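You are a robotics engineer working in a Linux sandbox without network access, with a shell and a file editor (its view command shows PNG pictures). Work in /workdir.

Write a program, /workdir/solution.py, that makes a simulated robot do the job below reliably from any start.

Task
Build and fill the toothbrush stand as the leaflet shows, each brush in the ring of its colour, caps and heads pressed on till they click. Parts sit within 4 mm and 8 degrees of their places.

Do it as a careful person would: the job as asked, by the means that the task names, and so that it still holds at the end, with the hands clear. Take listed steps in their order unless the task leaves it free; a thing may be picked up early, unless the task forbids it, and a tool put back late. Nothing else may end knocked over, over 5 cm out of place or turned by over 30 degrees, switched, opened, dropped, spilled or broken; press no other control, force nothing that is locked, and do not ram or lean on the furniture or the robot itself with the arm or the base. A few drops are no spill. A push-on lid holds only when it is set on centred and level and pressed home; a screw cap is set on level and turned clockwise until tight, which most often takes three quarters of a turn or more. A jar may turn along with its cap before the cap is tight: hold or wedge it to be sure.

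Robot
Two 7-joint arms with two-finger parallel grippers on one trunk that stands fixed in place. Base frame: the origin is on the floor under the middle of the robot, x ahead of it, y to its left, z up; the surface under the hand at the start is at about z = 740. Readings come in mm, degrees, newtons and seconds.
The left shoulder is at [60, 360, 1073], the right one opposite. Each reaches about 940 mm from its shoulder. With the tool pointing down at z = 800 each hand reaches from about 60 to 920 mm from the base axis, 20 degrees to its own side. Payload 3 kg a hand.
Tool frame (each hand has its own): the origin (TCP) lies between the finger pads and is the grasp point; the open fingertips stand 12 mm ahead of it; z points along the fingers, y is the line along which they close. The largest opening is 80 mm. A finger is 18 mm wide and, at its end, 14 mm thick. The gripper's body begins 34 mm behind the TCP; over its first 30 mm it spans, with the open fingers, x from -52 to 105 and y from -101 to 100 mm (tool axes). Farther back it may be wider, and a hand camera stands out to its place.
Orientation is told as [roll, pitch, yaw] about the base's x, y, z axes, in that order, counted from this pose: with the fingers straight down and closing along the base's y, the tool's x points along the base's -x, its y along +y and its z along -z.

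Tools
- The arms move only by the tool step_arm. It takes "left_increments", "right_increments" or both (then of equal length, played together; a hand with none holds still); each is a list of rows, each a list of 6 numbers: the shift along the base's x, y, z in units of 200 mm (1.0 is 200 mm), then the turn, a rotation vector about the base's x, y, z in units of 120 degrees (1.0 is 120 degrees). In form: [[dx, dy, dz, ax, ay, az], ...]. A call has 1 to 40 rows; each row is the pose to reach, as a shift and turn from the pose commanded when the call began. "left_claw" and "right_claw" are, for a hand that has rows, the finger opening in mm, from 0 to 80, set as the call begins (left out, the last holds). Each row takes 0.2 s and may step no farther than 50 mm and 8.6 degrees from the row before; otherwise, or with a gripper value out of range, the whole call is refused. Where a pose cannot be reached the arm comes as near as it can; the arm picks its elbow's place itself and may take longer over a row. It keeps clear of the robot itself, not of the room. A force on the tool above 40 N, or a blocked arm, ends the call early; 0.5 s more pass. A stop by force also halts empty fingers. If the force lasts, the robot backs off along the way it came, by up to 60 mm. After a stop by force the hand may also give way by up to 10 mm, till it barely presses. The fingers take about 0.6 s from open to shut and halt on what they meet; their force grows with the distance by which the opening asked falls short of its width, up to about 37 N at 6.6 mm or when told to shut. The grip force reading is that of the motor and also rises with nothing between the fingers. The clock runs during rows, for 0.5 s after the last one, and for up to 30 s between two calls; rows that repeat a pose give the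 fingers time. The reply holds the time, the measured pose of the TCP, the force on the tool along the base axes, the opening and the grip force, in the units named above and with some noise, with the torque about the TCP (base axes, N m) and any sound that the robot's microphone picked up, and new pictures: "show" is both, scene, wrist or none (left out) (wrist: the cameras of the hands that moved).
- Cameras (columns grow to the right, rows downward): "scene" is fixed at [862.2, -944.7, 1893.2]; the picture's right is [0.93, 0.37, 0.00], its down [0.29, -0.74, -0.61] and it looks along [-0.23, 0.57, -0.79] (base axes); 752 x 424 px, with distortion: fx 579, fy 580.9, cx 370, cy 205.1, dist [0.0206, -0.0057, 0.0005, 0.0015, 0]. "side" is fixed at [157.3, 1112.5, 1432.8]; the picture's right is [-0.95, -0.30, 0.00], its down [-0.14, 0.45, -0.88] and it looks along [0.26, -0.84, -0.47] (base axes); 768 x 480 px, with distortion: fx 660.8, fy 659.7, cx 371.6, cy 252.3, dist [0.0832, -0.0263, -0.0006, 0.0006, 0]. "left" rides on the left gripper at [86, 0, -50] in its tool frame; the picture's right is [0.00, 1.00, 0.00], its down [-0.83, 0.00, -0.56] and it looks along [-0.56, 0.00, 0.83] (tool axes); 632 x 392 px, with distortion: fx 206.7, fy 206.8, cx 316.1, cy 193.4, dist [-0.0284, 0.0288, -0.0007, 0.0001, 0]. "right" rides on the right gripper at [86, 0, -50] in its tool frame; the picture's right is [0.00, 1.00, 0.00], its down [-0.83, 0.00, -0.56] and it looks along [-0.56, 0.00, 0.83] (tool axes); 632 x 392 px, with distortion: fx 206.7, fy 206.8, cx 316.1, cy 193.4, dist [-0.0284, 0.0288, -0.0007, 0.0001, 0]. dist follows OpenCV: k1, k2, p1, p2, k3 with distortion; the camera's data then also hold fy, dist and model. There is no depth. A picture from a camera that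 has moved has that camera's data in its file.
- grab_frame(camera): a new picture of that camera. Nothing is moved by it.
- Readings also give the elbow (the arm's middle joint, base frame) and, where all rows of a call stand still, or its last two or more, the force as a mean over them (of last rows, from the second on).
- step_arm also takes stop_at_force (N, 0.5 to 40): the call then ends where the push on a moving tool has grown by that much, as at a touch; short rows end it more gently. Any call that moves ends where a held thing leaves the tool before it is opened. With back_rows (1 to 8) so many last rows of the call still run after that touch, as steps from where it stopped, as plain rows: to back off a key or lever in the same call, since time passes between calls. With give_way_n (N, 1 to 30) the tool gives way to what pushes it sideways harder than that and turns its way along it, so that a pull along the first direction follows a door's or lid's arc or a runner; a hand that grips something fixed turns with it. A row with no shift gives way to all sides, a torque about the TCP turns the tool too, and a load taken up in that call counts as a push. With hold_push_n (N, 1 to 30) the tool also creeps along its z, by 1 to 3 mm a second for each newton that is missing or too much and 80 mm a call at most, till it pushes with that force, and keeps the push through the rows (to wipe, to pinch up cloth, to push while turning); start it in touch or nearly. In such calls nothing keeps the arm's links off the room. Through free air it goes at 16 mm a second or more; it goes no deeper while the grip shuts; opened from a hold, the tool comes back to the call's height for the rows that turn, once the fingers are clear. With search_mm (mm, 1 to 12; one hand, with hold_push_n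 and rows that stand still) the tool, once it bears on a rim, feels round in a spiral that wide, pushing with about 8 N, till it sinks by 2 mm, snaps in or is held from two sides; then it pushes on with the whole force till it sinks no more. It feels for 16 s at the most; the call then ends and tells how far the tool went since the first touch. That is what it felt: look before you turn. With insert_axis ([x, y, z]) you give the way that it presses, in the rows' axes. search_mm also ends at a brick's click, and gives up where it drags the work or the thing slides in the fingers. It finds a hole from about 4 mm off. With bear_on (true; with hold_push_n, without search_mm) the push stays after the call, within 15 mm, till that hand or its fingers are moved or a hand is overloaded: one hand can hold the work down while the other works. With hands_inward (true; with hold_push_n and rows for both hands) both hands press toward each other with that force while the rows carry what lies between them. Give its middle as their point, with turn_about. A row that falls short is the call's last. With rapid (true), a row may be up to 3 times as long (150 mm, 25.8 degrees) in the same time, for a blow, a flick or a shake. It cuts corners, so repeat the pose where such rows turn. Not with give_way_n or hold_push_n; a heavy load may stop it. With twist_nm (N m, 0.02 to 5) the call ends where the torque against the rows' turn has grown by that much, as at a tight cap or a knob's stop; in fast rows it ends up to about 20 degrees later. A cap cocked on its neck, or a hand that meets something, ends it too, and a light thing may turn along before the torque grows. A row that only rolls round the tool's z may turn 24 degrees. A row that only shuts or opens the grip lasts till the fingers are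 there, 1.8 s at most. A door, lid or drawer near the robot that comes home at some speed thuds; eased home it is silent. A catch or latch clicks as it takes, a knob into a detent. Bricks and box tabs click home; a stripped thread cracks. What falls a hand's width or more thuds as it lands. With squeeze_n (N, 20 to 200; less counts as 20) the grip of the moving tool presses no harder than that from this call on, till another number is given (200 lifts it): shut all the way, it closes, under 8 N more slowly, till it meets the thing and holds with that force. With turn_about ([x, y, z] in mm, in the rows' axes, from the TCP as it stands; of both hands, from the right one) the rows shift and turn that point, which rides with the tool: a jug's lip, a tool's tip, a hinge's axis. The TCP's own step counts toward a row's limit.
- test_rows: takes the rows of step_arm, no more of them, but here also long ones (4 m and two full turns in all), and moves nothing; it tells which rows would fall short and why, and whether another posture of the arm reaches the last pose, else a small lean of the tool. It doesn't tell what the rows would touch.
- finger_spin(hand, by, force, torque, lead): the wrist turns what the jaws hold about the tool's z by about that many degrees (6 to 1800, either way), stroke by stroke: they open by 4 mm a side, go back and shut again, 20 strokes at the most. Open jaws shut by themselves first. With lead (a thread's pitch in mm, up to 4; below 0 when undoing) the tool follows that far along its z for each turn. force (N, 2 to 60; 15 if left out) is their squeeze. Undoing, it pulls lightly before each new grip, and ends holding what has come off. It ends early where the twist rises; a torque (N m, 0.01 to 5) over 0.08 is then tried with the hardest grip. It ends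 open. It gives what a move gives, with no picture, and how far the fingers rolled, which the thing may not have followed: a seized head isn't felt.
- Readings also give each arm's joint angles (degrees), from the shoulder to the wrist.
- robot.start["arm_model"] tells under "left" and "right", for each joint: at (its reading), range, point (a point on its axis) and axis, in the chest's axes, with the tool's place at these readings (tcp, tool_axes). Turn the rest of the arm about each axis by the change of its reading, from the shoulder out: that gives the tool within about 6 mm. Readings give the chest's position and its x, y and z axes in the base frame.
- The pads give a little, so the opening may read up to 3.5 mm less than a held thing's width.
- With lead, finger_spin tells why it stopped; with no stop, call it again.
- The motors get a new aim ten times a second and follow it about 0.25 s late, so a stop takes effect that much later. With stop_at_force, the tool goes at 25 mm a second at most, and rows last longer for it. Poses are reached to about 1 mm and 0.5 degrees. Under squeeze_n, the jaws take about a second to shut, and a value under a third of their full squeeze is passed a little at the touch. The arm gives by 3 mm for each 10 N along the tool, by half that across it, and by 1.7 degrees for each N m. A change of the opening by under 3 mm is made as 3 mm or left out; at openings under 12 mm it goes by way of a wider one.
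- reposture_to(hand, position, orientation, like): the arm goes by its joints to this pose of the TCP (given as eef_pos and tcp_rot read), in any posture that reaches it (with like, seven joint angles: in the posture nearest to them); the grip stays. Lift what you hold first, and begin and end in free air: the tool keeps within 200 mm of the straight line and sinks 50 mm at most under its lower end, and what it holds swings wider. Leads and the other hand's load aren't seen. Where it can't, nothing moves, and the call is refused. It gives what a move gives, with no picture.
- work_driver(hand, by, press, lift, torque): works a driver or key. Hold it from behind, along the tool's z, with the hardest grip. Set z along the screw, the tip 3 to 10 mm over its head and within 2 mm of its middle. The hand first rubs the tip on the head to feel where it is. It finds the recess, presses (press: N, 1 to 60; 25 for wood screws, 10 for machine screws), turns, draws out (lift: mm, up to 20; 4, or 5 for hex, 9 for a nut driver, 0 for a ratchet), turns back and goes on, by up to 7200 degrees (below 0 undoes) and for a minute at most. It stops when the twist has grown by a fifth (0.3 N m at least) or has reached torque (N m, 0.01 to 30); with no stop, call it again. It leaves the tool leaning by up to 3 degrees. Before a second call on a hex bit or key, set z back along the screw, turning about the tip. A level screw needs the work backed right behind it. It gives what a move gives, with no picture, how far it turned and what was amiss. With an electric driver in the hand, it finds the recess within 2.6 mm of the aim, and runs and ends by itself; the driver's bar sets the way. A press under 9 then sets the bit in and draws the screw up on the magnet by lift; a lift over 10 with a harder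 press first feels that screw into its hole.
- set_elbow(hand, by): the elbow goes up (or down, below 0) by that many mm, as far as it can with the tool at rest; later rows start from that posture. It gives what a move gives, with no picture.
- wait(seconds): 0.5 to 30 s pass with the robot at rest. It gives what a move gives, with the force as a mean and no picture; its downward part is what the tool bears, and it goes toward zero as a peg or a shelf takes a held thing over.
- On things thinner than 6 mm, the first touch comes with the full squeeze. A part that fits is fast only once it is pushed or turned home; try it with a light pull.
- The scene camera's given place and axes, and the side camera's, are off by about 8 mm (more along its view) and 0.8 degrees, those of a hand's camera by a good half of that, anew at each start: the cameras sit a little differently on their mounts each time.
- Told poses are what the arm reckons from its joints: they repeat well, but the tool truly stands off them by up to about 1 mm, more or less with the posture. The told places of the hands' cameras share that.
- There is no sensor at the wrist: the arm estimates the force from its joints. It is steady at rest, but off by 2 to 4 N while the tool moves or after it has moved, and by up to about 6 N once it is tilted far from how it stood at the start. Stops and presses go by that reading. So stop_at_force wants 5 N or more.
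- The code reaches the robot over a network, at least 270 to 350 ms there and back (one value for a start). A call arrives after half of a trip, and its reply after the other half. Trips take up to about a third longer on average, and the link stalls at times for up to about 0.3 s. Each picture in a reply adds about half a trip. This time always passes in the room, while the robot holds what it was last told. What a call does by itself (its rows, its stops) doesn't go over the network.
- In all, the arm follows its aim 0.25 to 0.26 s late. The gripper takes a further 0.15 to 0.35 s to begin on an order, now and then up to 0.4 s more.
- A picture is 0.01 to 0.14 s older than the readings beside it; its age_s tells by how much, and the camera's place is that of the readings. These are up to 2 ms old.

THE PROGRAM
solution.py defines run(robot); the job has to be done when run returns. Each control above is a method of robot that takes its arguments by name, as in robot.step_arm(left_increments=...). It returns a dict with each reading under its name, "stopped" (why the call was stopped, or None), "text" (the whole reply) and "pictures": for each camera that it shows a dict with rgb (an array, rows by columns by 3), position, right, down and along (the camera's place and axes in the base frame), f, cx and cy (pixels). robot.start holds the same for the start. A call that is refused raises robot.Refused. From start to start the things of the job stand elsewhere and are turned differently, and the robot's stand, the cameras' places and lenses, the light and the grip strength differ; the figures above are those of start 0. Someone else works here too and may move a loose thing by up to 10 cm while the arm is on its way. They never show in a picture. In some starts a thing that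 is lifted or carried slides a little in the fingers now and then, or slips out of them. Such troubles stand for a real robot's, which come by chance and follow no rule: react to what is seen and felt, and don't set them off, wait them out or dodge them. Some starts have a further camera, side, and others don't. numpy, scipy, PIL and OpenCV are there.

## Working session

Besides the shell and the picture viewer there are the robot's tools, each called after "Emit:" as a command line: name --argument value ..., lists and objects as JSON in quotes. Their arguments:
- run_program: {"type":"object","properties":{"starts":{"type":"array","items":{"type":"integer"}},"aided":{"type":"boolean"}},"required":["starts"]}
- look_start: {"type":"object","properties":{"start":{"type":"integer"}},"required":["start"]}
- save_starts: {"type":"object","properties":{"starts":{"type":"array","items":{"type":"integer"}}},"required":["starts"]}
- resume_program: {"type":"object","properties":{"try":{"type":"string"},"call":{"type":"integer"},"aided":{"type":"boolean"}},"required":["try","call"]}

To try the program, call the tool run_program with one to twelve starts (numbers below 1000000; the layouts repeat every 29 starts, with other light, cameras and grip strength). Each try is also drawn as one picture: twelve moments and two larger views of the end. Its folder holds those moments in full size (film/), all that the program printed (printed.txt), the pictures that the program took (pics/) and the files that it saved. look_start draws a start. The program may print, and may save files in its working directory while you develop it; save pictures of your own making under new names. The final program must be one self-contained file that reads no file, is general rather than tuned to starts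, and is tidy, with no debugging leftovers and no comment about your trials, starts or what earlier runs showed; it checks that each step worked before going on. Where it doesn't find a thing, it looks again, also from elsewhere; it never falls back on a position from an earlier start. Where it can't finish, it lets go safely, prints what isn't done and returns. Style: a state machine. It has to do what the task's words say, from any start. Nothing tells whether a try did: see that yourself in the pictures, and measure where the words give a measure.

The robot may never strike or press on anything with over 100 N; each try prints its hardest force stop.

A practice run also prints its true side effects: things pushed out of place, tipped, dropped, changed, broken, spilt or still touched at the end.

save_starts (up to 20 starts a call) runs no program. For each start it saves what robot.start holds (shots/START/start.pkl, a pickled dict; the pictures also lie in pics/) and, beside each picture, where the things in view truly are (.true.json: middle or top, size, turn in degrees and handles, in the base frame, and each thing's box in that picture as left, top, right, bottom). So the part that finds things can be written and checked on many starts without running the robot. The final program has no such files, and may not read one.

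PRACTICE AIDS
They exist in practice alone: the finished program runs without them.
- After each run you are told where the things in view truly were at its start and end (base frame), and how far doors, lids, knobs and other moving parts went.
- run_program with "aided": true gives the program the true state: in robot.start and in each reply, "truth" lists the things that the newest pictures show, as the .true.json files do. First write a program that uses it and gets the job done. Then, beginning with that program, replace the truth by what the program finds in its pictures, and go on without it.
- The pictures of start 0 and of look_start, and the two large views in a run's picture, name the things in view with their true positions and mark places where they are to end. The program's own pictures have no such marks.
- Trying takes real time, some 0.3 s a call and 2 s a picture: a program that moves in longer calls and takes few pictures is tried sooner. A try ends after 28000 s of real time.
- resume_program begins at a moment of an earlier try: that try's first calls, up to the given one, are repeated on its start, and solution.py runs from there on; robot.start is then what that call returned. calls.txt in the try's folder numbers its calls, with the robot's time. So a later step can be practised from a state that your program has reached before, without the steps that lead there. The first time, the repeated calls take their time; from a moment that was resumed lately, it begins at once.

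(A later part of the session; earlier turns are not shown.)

```bash
cd /workdir/w && sed -n 1,32p p/20_vision.py; cat p/30_search*
```

```text
# ------------------------------------------------------------------------------- vision

FINGER_OUTLINE = (((0, 14.5), 9.5, (0, 14.5), -7), ((7, 16), -6, (11, 26.5), -22), ((11, 26.5), -22, (11, 26.5), -36))


def sample(image, pixels):
    """The image's values at pixels of any shape (..., 2)."""
    flat = pixels.reshape(-1, 2).astype(np.float32)
    rows = np.resize(flat, (len(flat) // 4096 + 1, 4096, 2)) if len(flat) > 4096 else flat[None]
    values = cv2.remap(image, rows, None, cv2.INTER_LINEAR)
    return values.reshape(-1, *image.shape[2:])[:len(flat)].reshape(*pixels.shape[:-1], *image.shape[2:])


def chroma(rgb):
    log = np.log(np.maximum(rgb, 0) + 12.0)
    return log[..., 0] - log[..., 1], log[..., 2] - log[..., 1], log.mean(-1)


def likeness(rgb):
    """For colours (..., 3), how likely each of the paints is, allowing for shade, in which orange turns brown."""
    red, blue, light = (part[..., None] for part in chroma(rgb))
    paint_red, paint_blue, paint_light = (part.astype(np.float32) for part in chroma(RGB))
    spread = 0.06 + 0.13 * np.hypot(paint_red, paint_blue)
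    shade = light - paint_light
    misfit = ((red - paint_red) ** 2 + (blue - paint_blue) ** 2) / spread ** 2 \
        + (shade / np.where(shade < 0, np.float32(0.33), np.float32(0.22))) ** 2
    like = (1 + misfit / 8) ** -4
    like[..., PAINT['orange']] = np.maximum(like[..., PAINT['orange']], like[..., PAINT['hole']] / 2)
    return like



def template(thing):
    """Groups of points on a thing and round it, each with its paint, from the thing's place in plan."""
    if thing.kind == 'leaflet':
        sheet = Pose((0, 0, TABLE), thing.solids[0].pose.R)
        return [(PAINT['white'], sheet.apply(grid(spaced(-205, 205, 20), [0], [7]))),
                (PAINT['table'], grid(spaced(-205, 205, 20), [-8], [TABLE]))] \
            + [(PAINT['white'], sheet.apply(grid([side * 202], [0], [7, 15, 30, 60]))) for side in (-1, 1)] \
            + [(PAINT['table'], grid([side * 220, side * 226], [0, 4], [TABLE])) for side in (-1, 1)]
    spread = thing.radius + 14
    plan = grid(*[np.linspace(-spread, spread, 91)] * 2, [0])
    found = []
    for way in ((0, 0, 1), (0.6, 0, 1), (-0.6, 0, 1), (0, 0.6, 1), (0, -0.6, 1)):
        eye = thing.centre + 3000 * np.array(way)
        rays = unit(thing.centre + plan - eye)
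        depth, paint, _, owner = cast([thing], eye, rays)
        keep = owner == 0
        if not found:
            gap = cv2.distanceTransform((~keep).reshape(91, 91).astype(np.uint8), cv2.DIST_L2, 3).ravel()
            keep = keep | ((gap * spread / 45 > 5) & (gap * spread / 45 < 14))
        found.append(np.c_[eye + rays * depth[:, None] - thing.pose.p * (1, 1, 0), paint][keep])
    found = np.vstack(found)
    found = found[np.random.default_rng(0).permutation(len(found))]
    groups = [(paint, found[found[:, 3] == paint, :3]) for paint in range(len(PAINTS)) if paint not in VAGUE]
    return [(paint, points[:40]) for paint, points in groups if len(points) > 12]


class Plan:
    """The views' paints laid out on level planes over a part of the table, less the known things."""

    def __init__(self, views, low, high, step, border=0.0, known=()):
        self.views, self.step, self.border = views, step, int(border / step) + 2
        self.weights = [view.usable * (1 - view.explained(list(known))) for view in views]
        self.low = np.array(low, float)
        self.shape = (np.subtract(high, low) / step).astype(int) + 1
        self.layers = {}

    def layer(self, z, paint, unseen):
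        """How surely each cell at that height shows the paint; unseen is the value where no view tells."""
        if (z, paint) not in self.layers:
            corner = np.r_[self.low - self.border * self.step, z]
            size = tuple(self.shape[::-1] + 2 * self.border)
            total = np.full((*size[::-1], 2), (0.4 * unseen, 0.4), np.float32)
            for view, weight in zip(self.views, self.weights):
                local = view.camera.R.T @ np.c_[(0, self.step, 0), (self.step, 0, 0), corner - view.eye]
                mapping = np.vstack([view.focal[:, None] * local[:2] + view.centre[:, None] * local[2], local[2]])
                if z < view.eye[2] - 30:
                    total += cv2.warpPerspective(np.dstack([view.paints[paint] * weight, weight]), mapping, size,
                                                 flags=cv2.INTER_LINEAR | cv2.WARP_INVERSE_MAP)
            self.layers[z, paint] = total[..., 0] / total[..., 1]
        return self.layers[z, paint]

    def scores(self, groups, yaw):
        """For each cell, how well the template fits there when turned by yaw. Known things do as a backdrop."""
        product = np.ones(self.shape, np.float32)
        for paint, points in groups:
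            total, unseen = np.zeros(self.shape, np.float32), 0.8 if paint == PAINT['table'] else 0.2
            cells = np.round((points @ turn('z', yaw).T)[:, :2] / self.step).astype(int) + self.border
            for (i, j), z in zip(cells, np.round(points[:, 2] / 5) * 5):
                total += self.layer(z, paint, unseen)[i:i + self.shape[0], j:j + self.shape[1]]
            product *= total / len(points)
        return product ** (1 / len(groups))


class Table:
    """The table as the views show it: its near right and far left corner, and where it is bare."""

    def __init__(self, views, known=()):
        plan = Plan(views, (100, -900), (1300, 900), 5.0, known=known)
        bare = (plan.layer(TABLE, PAINT['table'], 0.25) > 0.5).astype(np.uint8)
        bare = cv2.morphologyEx(bare, cv2.MORPH_OPEN, np.ones((9, 9)))
        bare = cv2.morphologyEx(bare, cv2.MORPH_CLOSE, np.ones((7, 7)))
        self.step, self.corner = plan.step, plan.low - plan.border * plan.step
        self.low, self.high = (self.corner + end(np.argwhere(bare), 0) * self.step for end in (np.min, np.max))
        self.rooms = cv2.distanceTransform(bare, cv2.DIST_L2, 5) * self.step

    def window(self, middle=(0, 0), reach=np.inf):
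        """The two corners of that part of the table, short of its edges, which is within reach of a point."""
        return np.clip(np.add(middle[:2], [[-reach], [reach]]), self.low + 7, self.high - 7)

    def room(self, points):
        """How far the table is bare round each point."""
        return sample(self.rooms, ((points[:, :2] - self.corner) / self.step)[:, ::-1])


def is_between(low, high, point):
    return ((low < point[:2]) & (point[:2] < high)).all()


def hover(thing, others):
    """How far a thing is from the table and from anything else that could bear it; a cap, from what is under it."""
    bottom = thing.points[:, 2].min()
    if thing.kind == 'cap':
        return cast(others, thing.centre, -UP[None])[0][0] - (thing.centre[2] - bottom)
    return min(bottom - TABLE, thing.clearance(others))


def candidates(views, thing, known, low, high, step, yaws):
    """Poses in a part of the table, the likeliest first, for a thing at its present height and lean."""
    start, trial, groups = thing.pose, copy.copy(thing), template(thing)
    margin = length((thing.centre - start.p)[:2]) + 4 * step
    border = max(length(points[:, :2]).max() for _, points in groups)
    plan = Plan(views, low - margin, high + margin, step, border, known)
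    best, best_yaw = np.zeros(plan.shape, np.float32), np.zeros(plan.shape)
    for yaw in yaws:
        score = plan.scores(groups, yaw)
        best_yaw[score > best] = yaw
        best = np.maximum(best, score)
    size = 2 * int(10 / step) + 1
    cells = np.argwhere(best >= cv2.dilate(best, np.ones((size, size), np.uint8)))
    for cell in cells[np.argsort(-best[tuple(cells.T)])]:
        trial.pose = Pose((*(plan.low + cell * step), start.p[2]), turn('z', best_yaw[tuple(cell)]) @ start.R)
        if is_between(low, high, trial.centre) and hover(trial, known) < 12:
            yield trial.pose


def coverage(views, thing, scene):
    """The share of a thing's visible surface that shows the right paint, for its worst main paint."""
    paints, values = [], []
    for view in views:
        things = [thing] + [other for other in scene + view.load if other is not thing]
        ball = grid(*[np.linspace(-1, 1, 41)] * 2) * thing.radius
        points = thing.centre + ball @ view.camera.R[:, :2].T
        points = points[view.shows(points)]
        if len(points):
            _, paint, _, owner = cast(things, view.eye, unit(points - view.eye))
            column, row = np.round(view.project(points[owner == 0])).astype(int).T
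            paints.append(paint[owner == 0])
            values.append(view.paints[paints[-1], row, column] > 0.25)
    paints, values = np.concatenate(paints + [[]]), np.concatenate(values + [[]])
    plain = paints[~np.isin(paints, (*VAGUE, PAINT['pale']))]
    main = [paint for paint in np.unique(plain) if (plain == paint).mean() > 0.15]
    return min([values[paints == paint].mean() for paint in main], default=0.0)


def is_gone(view, thing, scene):
    """Whether a view has a near and open sight of a thing's place and does not show it there."""
    top = thing.pose.apply([(0, 0, thing.skeleton[:, 2].max())])
    if length(top[0] - view.eye) > 350 or view.shows(thing.points).mean() < 0.9:
        return False
    owner = cast(scene, view.eye, unit(top - view.eye))[3][0]
    return owner == scene.index(thing) and coverage([view], thing, scene) < 0.1


def belief(views, thing, scene):
    """From 0 to 1, how well the views bear out that the thing is where its pose says.

    Small patches of paint fade in shade and blur, so edges that fit very well count without them.
    """
    share, count = quality(views, thing, scene)
    by_edges = (share - 0.55) / 0.35 if count > 150 else 0
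    return share * min(1.0, max(coverage(views, thing, scene) / 0.7, by_edges))


def fitted_belief(views, thing, others, freedom):
    """Fits a thing to the views. Gives the belief in it, none if it floats or is sunk in another, and its pose."""
    adjust(views, {thing: freedom}, others, (7, 4, 3, 2))
    sunk = thing.points[:, 2].min() < TABLE - 9 or any(
        other.distance(thing.centre[None])[0] < 2 for other in others if other.kind != RESTS_ON.get(thing.kind))
    return 0.0 if sunk or hover(thing, others) > 6 else belief(views, thing, others), thing.pose


def search(views, thing, scene, low, high, step=4.0, yaws=None, count=6, freedom=STANDING):
    """Looks for a thing whose middle lies between the corners low and high. Gives the best belief and its pose."""
    start, results = thing.pose, [(0.0, thing.pose)]
    others = [other for other in scene if other is not thing]
    if yaws is None:
        is_round = all(solid.is_round and length(solid.centre[:2]) < 1 for solid in thing.solids)
        yaws = [0] if is_round and abs(start.R[2, 2]) > 0.94 else spaced(0, 360, min(12, np.degrees(7 / thing.radius)))
    for thing.pose in itertools.islice(candidates(views, thing, others, low, high, step, yaws), count):
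        result = fitted_belief(views, thing, others, freedom)
        if is_between(low, high, thing.centre):
            results.append(result)
    thing.pose = start
    return max(results, key=lambda result: result[0])


def rest_poses(part):
    """The ways in which a part can come to rest: on the table, on the base, a knob or the rack, on the shelf,
    or with one end propped up."""
    turns = {'shelf': [], 'board': [turn('y', 90), turn('x', 90)], 'handle': [turn('y', 90)], 'head': [turn('y', 90)]}
    stable = [np.eye(3)] + turns.get(part.kind, [turn('y', 90), turn('y', 180)])
    rests = list(itertools.product(stable, (0, 18, 27, 76)))
    rests += [(turn('y', angle), 0) for angle in (70, 110) if part.kind not in ('shelf', 'cap')]
    return [Pose((0, 0, TABLE + height - (part.skeleton @ axes[2]).min()), axes) for axes, height in rests]


def locate(views, part, scene, low, high, hints):
    """Looks for a part that may stand, lie or lean anyhow, first at the poses hinted. Gives the belief and its pose."""
    trial, others, results = copy.copy(part), [thing for thing in scene if thing is not part], []
    for trial.pose in hints:
        results.append(fitted_belief(views, trial, others, ASKEW))
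    for trial.pose in rest_poses(part):
        results.append(search(views, trial, others, low, high, count=4, freedom=TUMBLED))
    share, pose = max(results, key=lambda result: result[0])
    for start, yaw in itertools.product([pose] + hints[:2], range(0, 360, 45)) if share < 0.7 else ():
        pivot = start.apply(part.middle if start.lean > 45 else (0, 0, 8))
        trial.pose = Pose(pivot, from_vector(18 * turn('z', yaw)[:, 0])) * start.shifted(-pivot)
        results.append(fitted_belief(views, trial, others, LEANING))
    return max(results, key=lambda result: result[0])


def lookalikes(part):
    """A part's pose and those that may be mistaken for it: end for end and, of a cap, standing or lying any way."""
    half = UP * part.skeleton[:, 2].max() / 2
    turns = [part.pose.R, part.pose.R @ turn('y', 180)]
    if part.kind == 'cap':
        turns += [np.eye(3), turn('y', 180)] + [turn('yz', (90, yaw)) for yaw in range(0, 360, 30)]
    return [Pose(part.pose.apply(half) - axes @ half, axes) for axes in turns]


def orient(views, part, scene):
    """Settles which end of a located part is which, how it is spun round its axis and what bears it."""
    def evidence(pose):
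        part.pose = pose
        matched = np.concatenate([Edges(view, part, scene).matched() for view in views])
        return matched.sum() - 0.5 * (~matched).sum(), len(matched)

    def merit(pose):
        score, count = evidence(pose)
        return score + count * (0.03 * pose.R[2, 2] + min(0, coverage(views, part, scene) - 0.6))

    ends = []
    for part.pose in lookalikes(part):
        adjust(views, {part: LET_GO}, scene)
        ends.append(part.pose)
    pose = max(ends, key=merit)
    if part.kind in ('handle', 'head'):
        pose = max((pose * Pose(R=turn('z', spin)) for spin in range(0, 360, 8)), key=evidence)
    part.pose = pose
    adjust(views, {part: (1, 1, 1, 2, 2, 6)}, scene, (3, 2, 1.5), frame=pose)
    if part.points[:, 2].min() < TABLE + 2:
        part.pose = part.pose.raised(TABLE - part.points[:, 2].min())
        part.height = TABLE if part.pose.lean < 5 else None
        part.level()


def as_one(group):
    """One rigid thing made of things that stand together, in the frame of the first."""
    anchor = group[0].pose.inverse()
    return Thing(group[0].kind, group[0].pose,
                 solids=[solid.moved(anchor * member.pose) for member in group for solid in member.solids])


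def search_group(views, group, scene, low, high):
    """Looks for things that stand together. Gives the belief and the first one's pose."""
    whole = as_one(group)
    whole.pose = Pose(whole.pose.p)
    yaws = spaced(-135, -45, 1.2) if whole.kind == 'leaflet' else None
    return search(views, whole, [thing for thing in scene if thing not in group], low, high, yaws=yaws)


def expected_groups():
    """The things of the job, in the groups in which they are laid out."""
    def at(kind, x=0, y=0, z=0, colour='white'):
        return Thing(kind, upright(x, y, TABLE + z), colour)

    brushes = [at(kind, x, y, 6, 'unknown') for kind, y in (('handle', 20), ('head', -29)) for x in (-75, -25, 25, 75)]
    boards = [at('board', x, 0, 5) for x in (-30, 30)]
    groups = [[at('base')], [at('rest'), at('shelf', z=17)], [at('holder')] + boards, [at('leaflet')],
              [at('rack')] + brushes]
    groups += [[at(kind)] for kind in ('cup', 'cup', 'dispenser', 'timer', 'cap', 'cap')]
    for group in groups:
        for thing in group:
            thing.group = group
    return groups


def assign_colours(views, things, scene):
    """Gives four handles, or four heads, the four colours in the way that the views show best."""
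    votes = np.zeros((len(things), len(COLOURS)))
    for view, (index, thing) in itertools.product(views, enumerate(things)):
        band = next(solid for solid in thing.solids if solid.paint == PAINT[thing.colour])
        points = thing.pose.apply(grid([-4, 0, 4], [-4, 0, 4], np.linspace(band.z0, band.z1, 9)))
        points = points[view.shows(points)]
        if len(points):
            _, paint, _, owner = cast(scene, view.eye, unit(points - view.eye))
            pixels = view.project(points[(owner == scene.index(thing)) & (paint == band.paint)])
            column, row = np.round(pixels).astype(int).T
            votes[index] += [view.paints[PAINT[colour], row, column].sum() for colour in COLOURS]
    shares = votes / (votes.sum(1, keepdims=True) + 1)
    order = max(itertools.permutations(range(len(COLOURS))), key=lambda o: shares[np.arange(len(o)), o].sum())
    for thing, index in zip(things, order):
        thing.colour, thing.solids = COLOURS[index], model(thing.kind, COLOURS[index])
```

```bash
cd /workdir/w && cat p/40_arm*; free -m; nproc
```

```text
# --------------------------------------------------------------------------------- arms

FINGERS_DOWN = np.diag([-1.0, 1.0, -1.0])
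FINGER_TIP, FINGER_HALF_WIDTH = 12.4, 9.0
CAMERA_PLACE, CAMERA_WAY = np.array([86.0, 0.0, -50.0]), np.array([-0.56, 0.0, 0.83])
UPPER_ARM, FOREARM, FOREARM_BEND, WRIST_OFFSET, WRIST_BACK = 326.6, 392.8, 12.1, 88.0, 207.0
MOST_SLANT, CLEARANCE = 64, 20
Posture = collections.namedtuple('Posture', 'spare inner twist bend roll heading')


class Slipped(Exception):
    """The held part has left the fingers."""


class Blocked(Exception):
    """The arm did not get where it was sent."""


def stance(yaw, tilt=0.0, skew=0.0):
    """The tool's axes: heading yaw, tilted about its closing line (camera up) and skewed across it."""
    return turn('z', yaw) @ turn('y', tilt) @ turn('x', skew) @ FINGERS_DOWN


def heading(tool):
    return np.degrees(np.arctan2(-tool.R[0, 1], tool.R[1, 1]))


@functools.cache
def hand_body():
    return Thing('hand', Pose(), solids=[
        box(-50, -34, 23, 101, 'grey'), box(-100, -50, 31, 101, 'grey'), box(-82, -46, 11, 16, 'dark', -41),
        box(-12, 12, 12, 12, 'dark', 97, z=-67, R=turn('y', -34)),
        box(-30, 30, 6, 6, 'dark', 58, z=-84, R=turn('y', 67)),
        box(-113, -100, 45, 45, 'grey'), rod(-310, -113, 90, 90, 'grey')])


@functools.cache
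def hand_fingers(opening):
    half = opening / 2
    return Thing('fingers', Pose(), solids=[solid for side in (-1, 1) for solid in (
        box(-7, FINGER_TIP, FINGER_HALF_WIDTH, 7, 'dark', y=side * (half + 7)),
        box(-10, 10, FINGER_HALF_WIDTH, 3.6, 'grey', y=side * (half + 16.7), z=-14.5, R=turn('x', side * 34)),
        box(-34, -22, 10, 7.5, 'grey', y=side * (half + 18.7)))])


def hand_gaps(tool, opening, things):
    """How far the hand's body and its fingers stay from the things and the table."""
    gaps = []
    for piece in (hand_body(), hand_fingers(round(opening))):
        piece.pose = tool
        gaps.append(min(piece.clearance(things), piece.points[:, 2].min() - TABLE))
    return gaps


class Arm:
    def __init__(self, robot, name):
        self.robot, self.name, self.side = robot, name, 1 if name == 'left' else -1
        joints = robot.start['arm_model'][name]
        chest = Pose(robot.start['chest position'], np.transpose(robot.start['chest axes']))
        self.shoulder = chest.apply(joints['point'][1])
        self.roll_range = sorted(np.multiply(joints['range'][6], -np.sign(joints['axis'][0][2])))
        self.lens, self.part, self.in_hand, self.held_width, self.heard_click = Lens(), None, None, 0.0, False
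        self.home = Pose((540, self.side * 740, 1060), stance(self.side * 30))
        self.read(robot.start)
        self.aim, self.first_joints = self.pose, list(map(float, self.joints))

    def read(self, reply):
        angles = reply[f'{self.name}_tcp_rot']
        self.pose = Pose(reply[f'{self.name}_eef_pos'], turn('xyz', angles) @ FINGERS_DOWN)
        self.opening, self.stopped = reply[f'{self.name}_width'], reply.get('stopped')
        self.joints = reply[f'{self.name}_joint angles']
        self.heard_click |= 'snap' in str(reply.get('heard'))
        if self.part:
            self.part.pose = self.pose * self.in_hand

    def hold(self, part):
        self.part, self.in_hand, self.held_width = part, self.pose.inverse() * part.pose, self.opening
        self.heard_click, part.origin = False, part.pose

    def posture(self, tool):
        """How the arm holds a pose with its elbow up: the reach to spare, the wrist's distance from the
        shoulder in plan, the three wrist joints' angles, and the tool's heading counted on from the last."""
        along = tool.R[:, 2]
        flange = tool.p - WRIST_BACK * along - self.shoulder
        forearm = flange
        for _ in range(3):
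            crank = forearm - (forearm @ along) * along
            crank /= math.hypot(*crank) + 1e-9
            x, y, z = flange - WRIST_OFFSET * crank
            span, bearing = math.hypot(x, y, z), math.atan2(y, x)
            closing = min(1.0, (span ** 2 + FOREARM ** 2 - UPPER_ARM ** 2) / (2 * span * FOREARM))
            pitch = math.acos(closing) - math.asin(z / span) + math.radians(FOREARM_BEND)
            ahead = math.cos(pitch)
            forearm = np.array([ahead * math.cos(bearing), ahead * math.sin(bearing), -math.sin(pitch)])
        sideways = np.array([-math.sin(bearing), math.cos(bearing), 0])
        twist, bend = np.degrees(np.arccos(np.clip([np.linalg.det([crank, along, sideways]), forearm @ along], -1, 1)))
        middle = sum(self.roll_range) / 2
        roll = wrap(math.degrees(math.atan2(*-(crank @ tool.R)[1::-1])) - middle) + middle
        counted = math.degrees(bearing) + roll
        counted += wrap(heading(tool) - counted)
        return Posture(UPPER_ARM + FOREARM - span, math.hypot(x, y), twist, bend, roll, counted)

    def strain(self, tool):
        """A cost for how near a pose, and the way up from it, come to the arm's limits and to the other arm."""
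        low, high = self.posture(tool), self.posture(tool.raised(120))
        spare, folded = sorted((low.spare, high.spare))
        roll_spare = min(low.roll - self.roll_range[0], self.roll_range[1] - low.roll)
        if spare < 5 or folded > 490 or roll_spare < 9 or low.inner < 130 or low.twist > 125 or low.bend < 10:
            return np.inf
        apart = length((tool.apply((0, 0, -WRIST_BACK)) - self.shoulder * (1, -1, 1))[:2])
        return max(0, 45 - spare) / 12 + max(0, folded - 460) / 15 + max(0, 25 - roll_spare) / 10 \
            + max(0, 60 - roll_spare) * max(0, 420 - low.inner) / 1200 \
            + max(0, 235 - low.inner) / 30 + max(0, 250 - apart) / 25 \
            + max(0, low.twist - 70) / 20 + max(0, 25 - low.bend) / 8 + max(0, 145 - tool.lean) / 10

    def between(self, start, goal, step, angle):
        """Poses from start to goal, turning the way that the last joint allows."""
        swing = self.posture(goal).heading - self.posture(start).heading
        if abs(wrap(swing)) < 8:
            swing = wrap(swing)
        rest = to_vector(turn('z', -swing) @ goal.R @ start.R.T)
        count = max(1, int(np.ceil(max(length(goal.p - start.p) / step, np.hypot(swing, length(rest)) / angle))))
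        shift = goal.p - start.p
        return [Pose(start.p + share * shift, turn('z', share * swing) @ from_vector(share * rest) @ start.R)
                for share in np.arange(1, count + 1) / count]

    def through(self, goals, step, angle):
        return [self.between(start, goal, step, angle) for start, goal in zip([self.pose] + goals, goals)]

    def rows(self, poses):
        """Poses as rows of step_arm; the turns are counted on beyond half a circle."""
        rows, last = [], np.zeros(3)
        for pose in poses:
            vector = to_vector(pose.R @ self.pose.R.T)
            last = min((vector, vector - 360 * unit(vector)), key=lambda option: length(option - last))
            rows.append([*map(float, (pose.p - self.pose.p) / 200), *map(float, last / 120)])
        return rows

    def can_follow(self, goals):
        """Asks the robot whether the tool can go through these poses in turn."""
        poses = sum(self.through(goals, 400, 60), [])
        try:
            reply = self.robot.test_rows(**{f'{self.name}_increments': self.rows(poses)})
        except self.robot.Refused:
            return True
        return not any('fall short' in key and value for key, value in reply.items())

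    def call(self, poses, look=False, claw=None, **options):
        """One call of step_arm. Gives its reply, with a View under 'view' if asked to look."""
        if claw is not None:
            options[f'{self.name}_claw'] = float(claw)
        reply = dict(self.robot.step_arm(**{f'{self.name}_increments': self.rows(poses)}, **options,
                                         show='wrist' if look else 'none'))
        self.read(reply)
        self.aim = self.pose if self.stopped else poses[-1]
        if self.part and (self.opening < 0.5 * self.held_width or 'left the tool' in (self.stopped or '')):
            self.part = None
            raise Slipped
        if look:
            reply['view'] = View(reply['pictures'][self.name], self.pose, self.opening, self.lens, self.part)
        return reply

    def move(self, *goals, step=None, look=False, claw=None):
        """Goes through free air by way of these poses. Gives a View from the last if asked."""
        legs = self.through(list(goals), step or (32 if self.part else 46), 7.8)
        poses = [pose for leg in legs for pose in leg + leg[-1:]][:None if look else -1]
        while poses:
            turned = np.cumsum([length(to_vector(b.R @ a.R.T)) for a, b in zip([self.pose] + poses, poses)])
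            count = min(40, int((turned < 170).sum()))
            reply = self.call(poses[:count], look and count >= len(poses), claw)
            if self.stopped or length(self.pose.p - self.aim.p) > 12:
                self.aim = self.pose
                raise Blocked
            poses = self.between(self.pose, poses[count], 46, 7.8) + poses[count + 1:] if poses[count:] else []
            claw = None
        return reply.get('view')

    def feel(self, goal, force, step):
        """Goes towards a pose in short steps and stops at a touch. A push that it does not feel is taken back."""
        while True:
            poses = self.between(self.pose, goal, step, 2.0)
            self.call(poses[:40], stop_at_force=force)
            if self.stopped or len(poses) <= 40 or length(self.pose.p - self.aim.p) > 4:
                break
        if length(self.aim.p - self.pose.p) > 1.5:
            self.call([self.pose.shifted(self.pose.p - self.aim.p)])
            self.aim = self.pose

    def grip(self, opening, look=False, squeeze=200):
        if opening > self.opening:
            self.part = None
        return self.call([self.pose] * 2, look, opening, squeeze_n=squeeze).get('view')

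    def raise_elbow(self):
        """Brings the elbow back up if it has swung out to the side."""
        if abs(self.joints[2]) > 35:
            self.read(self.robot.set_elbow(hand=self.name, by=300))
            self.aim = self.pose

    @property
    def is_twisted(self):
        return abs(self.joints[2]) > 65

    def untwist(self):
        """At its home, brings the arm back to the kind of posture that it began with."""
        self.raise_elbow()
        if self.is_twisted:
            with contextlib.suppress(self.robot.Refused):
                self.read(self.robot.reposture_to(hand=self.name, position=self.home.p.tolist(), like=self.first_joints,
                                                  orientation=[0.0, 0.0, float(heading(self.home))]))
                self.aim = self.pose

    def look(self):
        return self.call([self.pose], look=True)['view']

    def corner(self, tool, depth):
        """The pose itself or, if it is out of reach, one up to depth lower and one nearer that are not."""
        def reachable(way, limit):
            poses = [tool.shifted(way * distance) for distance in np.arange(0, limit, 5)]
            return next((pose for pose in poses if self.posture(pose).spare > 4), tool.shifted(way * limit))

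        if self.posture(tool).spare > 4:
            return [tool]
        return [reachable(-UP, depth), reachable(unit((self.shoulder - tool.p) * (1, 1, 0)), 100)]

    def route(self, goal, things, opening=None):
        """Up, across and down to a pose: as low as keeps the hand and its load clear of the things."""
        others = [thing for thing in things if thing is not self.part]
        opening, best = max(self.opening, opening or 0), (-np.inf, None)
        for pull, height in itertools.product((0, 120), np.arange(min(self.pose.p[2], goal.p[2]), 1130, 20)):
            rises = [(pose, max(0, height - pose.p[2])) for pose in (self.pose, goal)]
            start, end = (self.corner(pose.raised(rise), rise) for pose, rise in rises)
            way = start + [pose.raised(rise).shifted((-pull, 0, 0)) for pose, rise in rises if pull] + end[::-1]
            least = np.inf
            for tool in (tool for a, b in zip(way, way[1:]) for tool in [a] + self.between(a, b, 25, 12)):
                least = min(least, self.gap(tool, opening, others))
                if least < best[0]:
                    break
            if least > best[0]:
                best = least, way + [goal]
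            if least > CLEARANCE:
                break
        way = [self.pose] + (self.late_rise(*best[1][:2], others) + best[1][1:] if self.part else best[1])
        return [b for a, b in zip(way, way[1:]) if b is goal or length(b.p - a.p) + length(to_vector(b.R @ a.R.T)) > 1]

    def way_out(self, things):
        """A pose nearby, straight up or else to a side, from which the arm can get home."""
        others, twin = [thing for thing in things if thing is not self.part], copy.copy(self)
        options = [self.corner(self.pose.shifted((x, self.side * y, 40)), 0)[-1]
                   for x, y in ((0, 0), (100, 0), (0, 100), (100, 100), (-100, 0), (0, -100))]
        for twin.pose in options:
            gaps = (self.gap(tool, self.opening, others) for tool in self.between(self.pose, twin.pose, 10, 12))
            if twin.pose is options[0] or min(gaps) > 8:
                if self.can_follow([twin.pose] + twin.route(self.home, things)):
                    return twin.pose
        return options[0]

    def late_rise(self, start, end, things):
        """The first poses of a way across from start to end, lowered while nothing is under the load."""
        line, best = [start] + self.between(start, end, 25, 12), (0, [start])
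        for drop in np.arange(20, start.p[2] - self.pose.p[2], 20):
            clear = list(itertools.takewhile(
                lambda tool: self.gap(tool.raised(-drop), self.opening, things) > CLEARANCE, line))
            if len(clear) > 3 and drop * (len(clear) - 2) > best[0]:
                best = drop * (len(clear) - 2), [start.raised(-drop), clear[-2].raised(-drop), clear[-2]]
        return best[1]

    def gap(self, tool, opening, things):
        """How far the hand and its load would stay from the things and the table."""
        gaps = hand_gaps(tool, opening, things)
        if self.part:
            load = copy.copy(self.part)
            load.pose = tool * self.in_hand
            gaps += [load.clearance(things), load.points[:, 2].min() - TABLE]
        return min(gaps)

    def viewpoints(self, point, distance, best_tilt, things):
        """Free poses from which the camera has a point in the middle of its picture, the easiest first."""
        found = []
        for yaw, tilt in itertools.product(range(-180, 180, 20), (20, 5, -12)):
            axes = stance(yaw, tilt)
            tool = Pose(point - axes @ (CAMERA_PLACE + distance * CAMERA_WAY), axes)
            cost = self.strain(tool) + abs(tilt - best_tilt) / (30 if best_tilt > 0 else 12)
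            if cost < 4 and self.gap(tool, 80, things) > CLEARANCE:
                found.append((cost + abs(self.posture(tool).heading - self.posture(self.pose).heading) / 300, tool))
        return [tool for _, tool in sorted(found, key=lambda entry: entry[0])]
               total        used        free      shared  buff/cache   available
Mem:            3984         358        3088          13         776        3626
Swap:              0           0           0
2
```

```bash
cd /workdir/w && cat p/50_plan*
```

```text
# ----------------------------------------------------------------------------- planning

Handling = collections.namedtuple('Handling', 'tip widths entry symmetry clicks holds lean')
Grip = collections.namedtuple('Grip', 'pose width cost')
End = collections.namedtuple('End', 'pose spin cost')
ANY_WAY = range(-180, 180, 10)
SIDEWAYS = [yaw for yaw in ANY_WAY if 40 <= abs(yaw) <= 140]
OFF_THE_BUTTON = [yaw for yaw in ANY_WAY if 50 <= yaw <= 130 or -140 <= yaw <= -40]
# tip: the fingertips' height on the part; widths: the part's width for each heading of the tool on it;
# entry: how far over its seat it first meets its counterpart; symmetry: turns that look alike;
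# holds: where along it it is taken when it lies; lean: how slantwise it may be let go and still stand.
HANDLING = {
    'board': Handling(40, {0: 44, 180: 44, 90: 10, -90: 10}, 10, (0, 180), False, (32, 45, 20), 3),
    'shelf': Handling(0, {0: 44, 180: 44}, 20, (0,), False, (), 0),
    'cap': Handling(3, dict.fromkeys(ANY_WAY, 20), 10, ANY_WAY, True, (7, 10), 27),
    'handle': Handling(86, dict.fromkeys(OFF_THE_BUTTON, 26), 68, (0,), False, (50, 65, 85, 35, 57, 42, 75, 25, 15), 3),
    'head': Handling(24, dict.fromkeys(SIDEWAYS, 12), 16, (0,), True, (12, 28, 38, 20, 46), 5),
    'timer': Handling(50, dict.fromkeys(ANY_WAY, 24), 10, ANY_WAY, False, (60, 8), 5),
    'dispenser': Handling(76, dict.fromkeys(ANY_WAY, 31), 10, ANY_WAY, False, (45, 65, 86, 25, 55, 35, 12), 5),
    'cup': Handling(50, dict.fromkeys(ANY_WAY, 47), 9, ANY_WAY, False, (40, 55, 20), 10)}
TILTS, SHELF_TILTS = range(-28, 50, 7), range(-14, 36, 7)
LEANING, TOPPLED = 8, 30
FAR_REACH, OUT_OF_REACH, DRAW, PUSH = 785, 950, 44, 70
STOPOVER_COST, MOST_COST = 6, 40


class Transfer:
    """One way to take a part somewhere: the arm, its grip and the end, which is either
    the part's seat, turned by spin, or (with no spin) a spot on the table."""

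    def __init__(self, arm, part, grip, end, cost):
        self.arm, self.part, self.grip, self.end, self.cost = arm, part, grip, end, cost
        self.opening = opening_for(part, grip.width)

    @property
    def to_seat(self):
        return self.end.spin is not None

    def holds_at(self, opening):
        """Whether fingers that have shut to this opening have the part. A fallen one may settle between them."""
        least = self.grip.width - 5 if self.part.pose.lean < TOPPLED else 4
        return least < opening < self.grip.width + 5


def opening_for(part, width):
    """How far the fingers open to go round a part: less for those that lie close to others, not at all to push."""
    return width and width + (12 if part.kind in ('handle', 'shelf') or part.pose.lean > TOPPLED else 20)


def finger_drop(axes):
    """How far the fingers' lowest corner lies under the TCP."""
    return (FINGER_TIP, FINGER_HALF_WIDTH) @ np.abs(axes[2, [2, 0]])


def standing_grips(part, rough=False):
    """The tool's possible poses on a part that stands. The shelf may be taken off its middle and,
    where a rough hold has to do, askew."""
    handling, grips = HANDLING[part.kind], []
    tip = max(handling.tip, TABLE + 2.8 - part.pose.p[2])
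    tilts, skews, offsets = TILTS, (0,), (0,)
    if part.kind == 'shelf':
        tilts, offsets = SHELF_TILTS, (0, -30, 30, -75, 75)
        skews = (0, -7, 7, -13, 13) if rough and part.pose.p[2] > TABLE + 10 else (0,)
    for (yaw, width), tilt, skew, offset in itertools.product(handling.widths.items(), tilts, skews, offsets):
        axes = stance(yaw, tilt, skew)
        cost = abs(tilt) / 7 + max(0, -tilt) / 20 + (8 + abs(skew) / 2 if skew else 0) + abs(offset) / 12
        if part.kind == 'board' and width < 44:
            cost += 5
        if part.kind in ('handle', 'head'):
            cost += abs(yaw - 90) / 200 if yaw > 0 else 1.2 if handling.clicks else 3
        grips.append(Grip(Pose((offset, 0, tip + finger_drop(axes)), axes), width, cost))
    return grips


def fallen_grips(part, hinge, scene):
    """The tool's best poses on a fallen part for each slant, with the fingers closing along hinge.
    The fingertips go nearly down to what bears the part, or else only just past its middle.
    Fingers that are not square to the part turn it square as they shut, or pinch it by its ends."""
    handling, grips, others = HANDLING[part.kind], [], [thing for thing in scene if thing is not part]
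    x, y, askew = np.abs(hinge @ part.pose.R)
    width, holds = handling.widths[90] if x > y else max(handling.widths.values()), handling.holds
    if askew > 0.4 and part.pose.lean < 180 - TOPPLED:
        span, square = part.skeleton[:, 2].max(), max(np.hypot(x, y), 0.01)
        width, holds = min((width + 2 * FINGER_HALF_WIDTH * askew) / square, span * askew + width * square), [span / 2]
    yaw, bottom = np.degrees(np.arctan2(-hinge[0], hinge[1])), part.points[:, 2].min()
    past = 5 + 22 * min(x, y) * (part.kind == 'board')
    for flip, tilt in itertools.product((0, 180), range(-33, 50, 3)) if width < 68 else ():
        axes, found = stance(yaw + flip, tilt), []
        for (rank, height), shallow in itertools.product(enumerate(holds), (False, True)):
            point = part.pose.apply((0, 0, height))
            back = max(0, max(bottom + 2.8, shallow * (point[2] - past)) + finger_drop(axes) - point[2]) / -axes[2, 2]
            tool, cost = Pose(point - back * axes[:, 2], axes), max(0, back - 10) + rank / 3 + 2 * shallow + 12 * askew
            total = cost + crowding(tool, opening_for(part, width), others)
            if total < MOST_COST and hand_gaps(tool, 80, [part])[0] > 0.5:
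                found.append((total, Grip(part.pose.inverse() * tool, width, cost)))
        grips += [grip for _, grip in sorted(found, key=lambda entry: entry[0])[:3]]
    return grips


def seat_ends(seat, kind):
    return [End(seat * Pose(R=turn('z', spin)), spin, 0) for spin in HANDLING[kind].symmetry]


def crowding(tool, opening, things):
    """A cost for how near the hand comes to other things."""
    body, fingers = hand_gaps(tool, opening, things)
    return np.inf if body < 3 or fingers < 1.5 else max(0, 16 - body) / 4 + max(0, 7 - fingers) / 2


def transfers(arms, part, grips, ends, scene):
    """The ways to take a part to one of the ends, the best first. An arm that holds it need not pick it up."""
    others, queue, known = [thing for thing in scene if thing is not part], [], {}

    def remembered(function, subject, tool, *more):
        key = (subject, *np.round(tool.p), *np.round(tool.R.ravel(), 2) + 0.0)
        if key not in known:
            known[key] = function(tool, *more)
        return known[key]

    for arm, grip in itertools.product(arms, grips):
        pick = part.pose * grip.pose
        cost = 0 if arm.part else grip.cost + arm.strain(pick) + max(0, -arm.side * pick.p[1]) / 300
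        start = arm.posture(pick).heading
        for end in ends if cost < MOST_COST else ():
            place = end.pose * grip.pose
            if place.R[2, 2] < -np.cos(np.radians(MOST_SLANT)):
                strain, swing = remembered(lambda tool: (arm.strain(tool), arm.posture(tool).heading), arm, place)
                total = cost + end.cost + strain + abs(swing - start) / 400 + abs(swing) / 900
                if total < MOST_COST:
                    queue.append((total, len(queue), False, Transfer(arm, part, grip, end, total)))
    heapq.heapify(queue)
    while queue:
        _, number, checked, way = heapq.heappop(queue)
        if checked:
            yield way
            continue
        for pose in [way.end.pose] if way.arm.part else [part.pose, way.end.pose]:
            if way.cost < MOST_COST:
                way.cost += remembered(crowding, way.opening, pose * way.grip.pose, way.opening, others)
        if way.cost < MOST_COST:
            heapq.heappush(queue, (way.cost, number, True, way))


def best(*streams, count):
    """The cheapest transfers out of several ordered streams."""
    return list(itertools.islice(heapq.merge(*streams, key=lambda way: way.cost), count))


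def room_at(places, things, table):
    """How far the table is free round each place."""
    return np.min([table.room(places)] + [thing.distance(places + UP * z) for thing in things for z in (5, 50)], 0)


def free_spots(part, arms, scene, table):
    """Places on bare table with room round them, the handiest first."""
    places = grid(*(np.arange(low, high, 30) for low, high in zip(table.low, table.high)), [TABLE])
    room = room_at(places, [thing for thing in scene if thing is not part], table)
    reach = np.array([length((places - arm.shoulder)[:, :2]) for arm in arms])
    cost = np.maximum(0, 120 - room) / 15 + np.maximum(0, reach.max(0) - 680) / 25 \
        + np.maximum(0, 380 - reach.min(0)) / 25 + length((places - part.pose.p)[:, :2]) / 250
    chosen = []
    for index in np.argsort(cost):
        if room[index] > 50 and len(chosen) < 12 and all(length(places[index] - other) > 70 for other in chosen):
            chosen.append(places[index])
    return chosen


def table_ends(part, places, scene, table, axes=np.eye(3), hover=7.0, cost=0.0):
    """Ends at these places on the table for a part with these axes, turned each way that leaves it room.
    They hover a little, as the fingers may touch down first."""
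    ends, trial = [], copy.copy(part)
    for (rank, place), yaw in itertools.product(enumerate(places), range(-180, 180, 30)):
        trial.pose = Pose(place, turn('z', yaw) @ axes)
        trial.pose = trial.pose.raised(TABLE + hover - trial.points[:, 2].min())
        if table.room(trial.points).min() > 10 and trial.clearance([t for t in scene if t is not part]) > 20:
            ends.append(End(trial.pose, None, cost + rank / 3))
    return ends


def stopovers(seat, arms, part, scene, table):
    """Ways to stand a part on the table so that it can be taken on to its seat from there."""
    found, others = [], [thing for thing in scene if thing is not part]
    is_round = len(HANDLING[part.kind].symmetry) > 2
    for place in free_spots(part, arms, scene, table):
        ends, parked = table_ends(part, [place], scene, table), copy.copy(part)
        for group in [ends] if is_round and ends else [[end] for end in ends]:
            parked.pose = upright(*place, group[0].pose.yaw)
            onwards = transfers(arms, parked, standing_grips(parked), seat_ends(seat, part.kind), others)
            for onward in best(onwards, count=1):
                for way in best(transfers(arms, part, standing_grips(part, True), group, scene), count=2):
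                    way.cost += onward.cost + STOPOVER_COST
                    found.append(way)
        if len(found) >= 10:
            break
    return found


def hinges(part):
    """The level axes round which a fallen part may be turned up."""
    if part.pose.lean > 180 - TOPPLED:
        return [turn('z', yaw) @ part.pose.R[:, 1] for yaw in range(0, 180, 30) if yaw in HANDLING[part.kind].widths]
    return [unit(np.cross(part.pose.R[:, 2], UP))]


def rightings(arms, part, scene, table):
    """Ways to stand a fallen part up on the table. One that is upside down is first laid on its side."""
    lean, slack, ways = part.pose.lean, HANDLING[part.kind].lean, []
    turns = [(angle - np.sign(angle) * share * slack, 3 * share) for share in (0, 0.6, 1)
             for angle in ((-90, 90) if lean > 180 - TOPPLED else (lean,))]
    places = [place for place in free_spots(part, arms, scene, table) if length(place - part.centre) > 60][:7]
    for hinge in hinges(part):
        grips = fallen_grips(part, hinge, scene)
        for angle, cost in turns:
            ends = table_ends(part, places, scene, table, from_vector(hinge * angle) @ part.pose.R, 0, cost)
            ways += best(transfers(arms, part, grips, ends, scene), count=25)
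        if any(way.cost < 15 for way in ways):
            break
    return ways


def levellings(arms, shelf, scene, table):
    """Ways to set a shelf that leans on something down on bare table, where it falls level by itself.
    The fingers close square across it and reach well under both of its upper edges."""
    grips = []
    for yaw, tilt, skew in itertools.product((0, 180), (0, 10, -10, 20), range(-30, 31, 5)):
        axes, up = stance(yaw, tilt), turn('x', skew)[:, 2]
        edge = (0, -22, 5) @ np.abs(up)
        grips += [Grip(Pose((offset, 0, 5) + up * (edge - depth + finger_drop(axes)), turn('x', skew) @ axes), 44,
                       abs(tilt) / 4 + abs(skew) / 8 + abs(offset) / 15 + 3 * (8 - depth))
                  for offset in (0, -30, 30, -75, 75, -105, 105) for depth in (8, 6.5, 5)]
    ends = [end for hands in (arms, arms[:1], arms[1:])
            for end in table_ends(shelf, free_spots(shelf, hands, scene, table)[:6], scene, table, shelf.pose.R)]
    others = [thing for thing in scene if thing is not shelf]
    grips = [grip for grip in grips if crowding(shelf.pose * grip.pose, opening_for(shelf, 44), others) < MOST_COST]
    return best(transfers(arms, shelf, grips, ends, scene), count=20)


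def relayings(arms, part, scene, table):
    """Ways to lay a fallen part elsewhere, if possible so that it can be stood up from there."""
    hinge, lean, parked = hinges(part)[0], part.pose.lean, copy.copy(part)
    axes = from_vector(hinge * (0 if lean > 180 - TOPPLED else lean - 90)) @ part.pose.R
    grips = [grip for yaw in (0, -30, 30, -55, 55, 90) for grip in fallen_grips(part, turn('z', yaw) @ hinge, scene)]
    others, fallback = [thing for thing in scene if thing is not part], []
    places = sorted(free_spots(part, arms, scene, table)[:8], key=lambda place: -room_at(place[None], others, table)[0])
    for end in table_ends(part, places[:3], scene, table, axes, 0)[::2] if grips else ():
        ways, parked.pose = best(transfers(arms, part, grips, [end], scene), count=6), end.pose
        if ways and rightings(arms, parked, others, table):
            return ways
        fallback += ways
    return fallback


def clearings(arms, part, scene, table):
    """Ways to stand aside the nearest loose part that can be taken, so that the hand can get at this one."""
    loose = [thing for thing in scene if thing.kind in HANDLING and thing.group[0].kind != 'base' and thing is not part]
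    for thing in sorted(loose, key=lambda thing: thing.clearance([part], 70)):
        if thing.clearance([part], 70) < 70:
            if thing.pose.lean < TOPPLED:
                ends = table_ends(thing, free_spots(thing, arms, scene, table)[:4], scene, table)
                ways = best(transfers(arms, thing, standing_grips(thing, True), ends, scene), count=20)
            else:
                ways = relayings(arms, thing, scene, table)
            if ways:
                return ways
    return []


def push_grips(part, way):
    """The tool's possible poses, with the fingers shut, just behind the middle of a part that is to go that way."""
    low, high, grips = part.points.min(0), part.points.max(0), []
    for yaw, tilt, share in itertools.product(range(0, 360, 30), (0, 20, -20, 40), (0, 0.4, 0.8)):
        axes = stance(yaw, tilt)
        place = (low + high) / 2 - FINGER_TIP * axes[:, 2]
        place[2] = low[2] + 3 + share * min(30, high[2] - low[2] - 6) + finger_drop(axes)
        tools = (Pose(place - back * way, axes) for back in range(16, 180, 4))
        for tool in itertools.islice((tool for tool in tools if min(hand_gaps(tool, 0, [part])) > 2.5), 1):
            grips.append(Grip(part.pose.inverse() * tool, 0, 2 * share + abs(tilt) / 20))
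    return grips


def pushes(arms, part, scene, table):
    """Ways to push a part that cannot be taken to where there is more room beside and above it."""
    def room(shift):
        moved.pose = part.pose.shifted(shift)
        return moved.clearance(others), min([thing.distance([moved.centre + 50 * UP])[0] for thing in tall] + [110])

    others, moved, ways = [thing for thing in scene if thing is not part], copy.copy(part), []
    tall = [thing for thing in others if thing.points[:, 2].max() > part.centre[2] + 25]
    present = room(0)
    for way in (turn('z', angle)[:, 0] for angle in range(0, 360, 20)):
        ends = []
        for distance in range(10, PUSH + 1, 10):
            beside, above = room(way * distance)
            if beside < min(0, present[0]) - 1.5 or not is_between(table.low + 50, table.high - 50, moved.centre):
                break
            gain = beside + above - sum(present)
            if gain > 10:
                ends.append(End(moved.pose, None, max(0, 75 - gain) / 5 + distance / 30))
        ways += best(transfers(arms, part, push_grips(part, way), ends, scene), count=5) if ends else []
    return ways


def drawings(arms, base, first_pose, scene):
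    """Ways to draw the base in if its shelf would be out of reach: back to where it first stood, or a
    little nearer than that. It is best taken by the knob at its more remote end."""
    def remoteness(pose, x=0):
        return min(length((arm.shoulder - pose.apply((x, 40, 0)))[:2]) for arm in arms)

    shift = (first_pose.p - base.pose.p) * (1, 1, 0) - (DRAW * (remoteness(first_pose) > FAR_REACH), 0, 0)
    if remoteness(base.pose) <= FAR_REACH or length(shift) < 18:
        return []
    moved, ends = copy.copy(base), []
    for angle in (0, -20, 20, -40, 40):
        moved.pose = base.pose.shifted(turn('z', angle) @ shift)
        if moved.clearance([thing for thing in scene if thing is not base]) > 8:
            ends.append(End(moved.pose, None, abs(angle) / 4))
    grips = [Grip(Pose((x, -36, 20.5 + finger_drop(stance(yaw, tilt))), stance(yaw, tilt)), 45,
                  abs(tilt) / 3 + 12 * (remoteness(base.pose, x) < remoteness(base.pose, -x)))
             for x, yaw, tilt in itertools.product((-96, 96), ANY_WAY, (0, -7, 7, 14))]
    return best(transfers(arms, base, grips, ends, scene), count=20)


def ways_to_seat(arms, parts, seat, scene, table):
    """Lots of transfers, the plainest first, that bring one of the parts to the seat or a step nearer to it."""
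    def direct(hands, rough=False):
        return best(*(transfers(hands, part, standing_grips(part, rough), seat_ends(seat, part.kind), scene)
                      for part in standing), count=30)

    def remedied(remedy, subjects):
        return [way for part in subjects for way in remedy(arms, part, scene, table)]

    standing = [part for part in parts if part.pose.lean < TOPPLED]
    fallen, ways = [part for part in parts if part not in standing and HANDLING[part.kind].holds], direct(arms)
    if ways and ways[0].cost <= 10:
        yield ways
    yield [way for arm in arms for way in direct([arm])] + remedied(functools.partial(stopovers, seat), standing)
    yield remedied(rightings, fallen)
    yield remedied(levellings, [part for part in parts if part.kind == 'shelf' and part.pose.lean > LEANING])
    yield remedied(relayings, fallen)
    yield remedied(clearings, parts)
    yield direct(arms, rough=True)
    yield remedied(pushes, parts)
```

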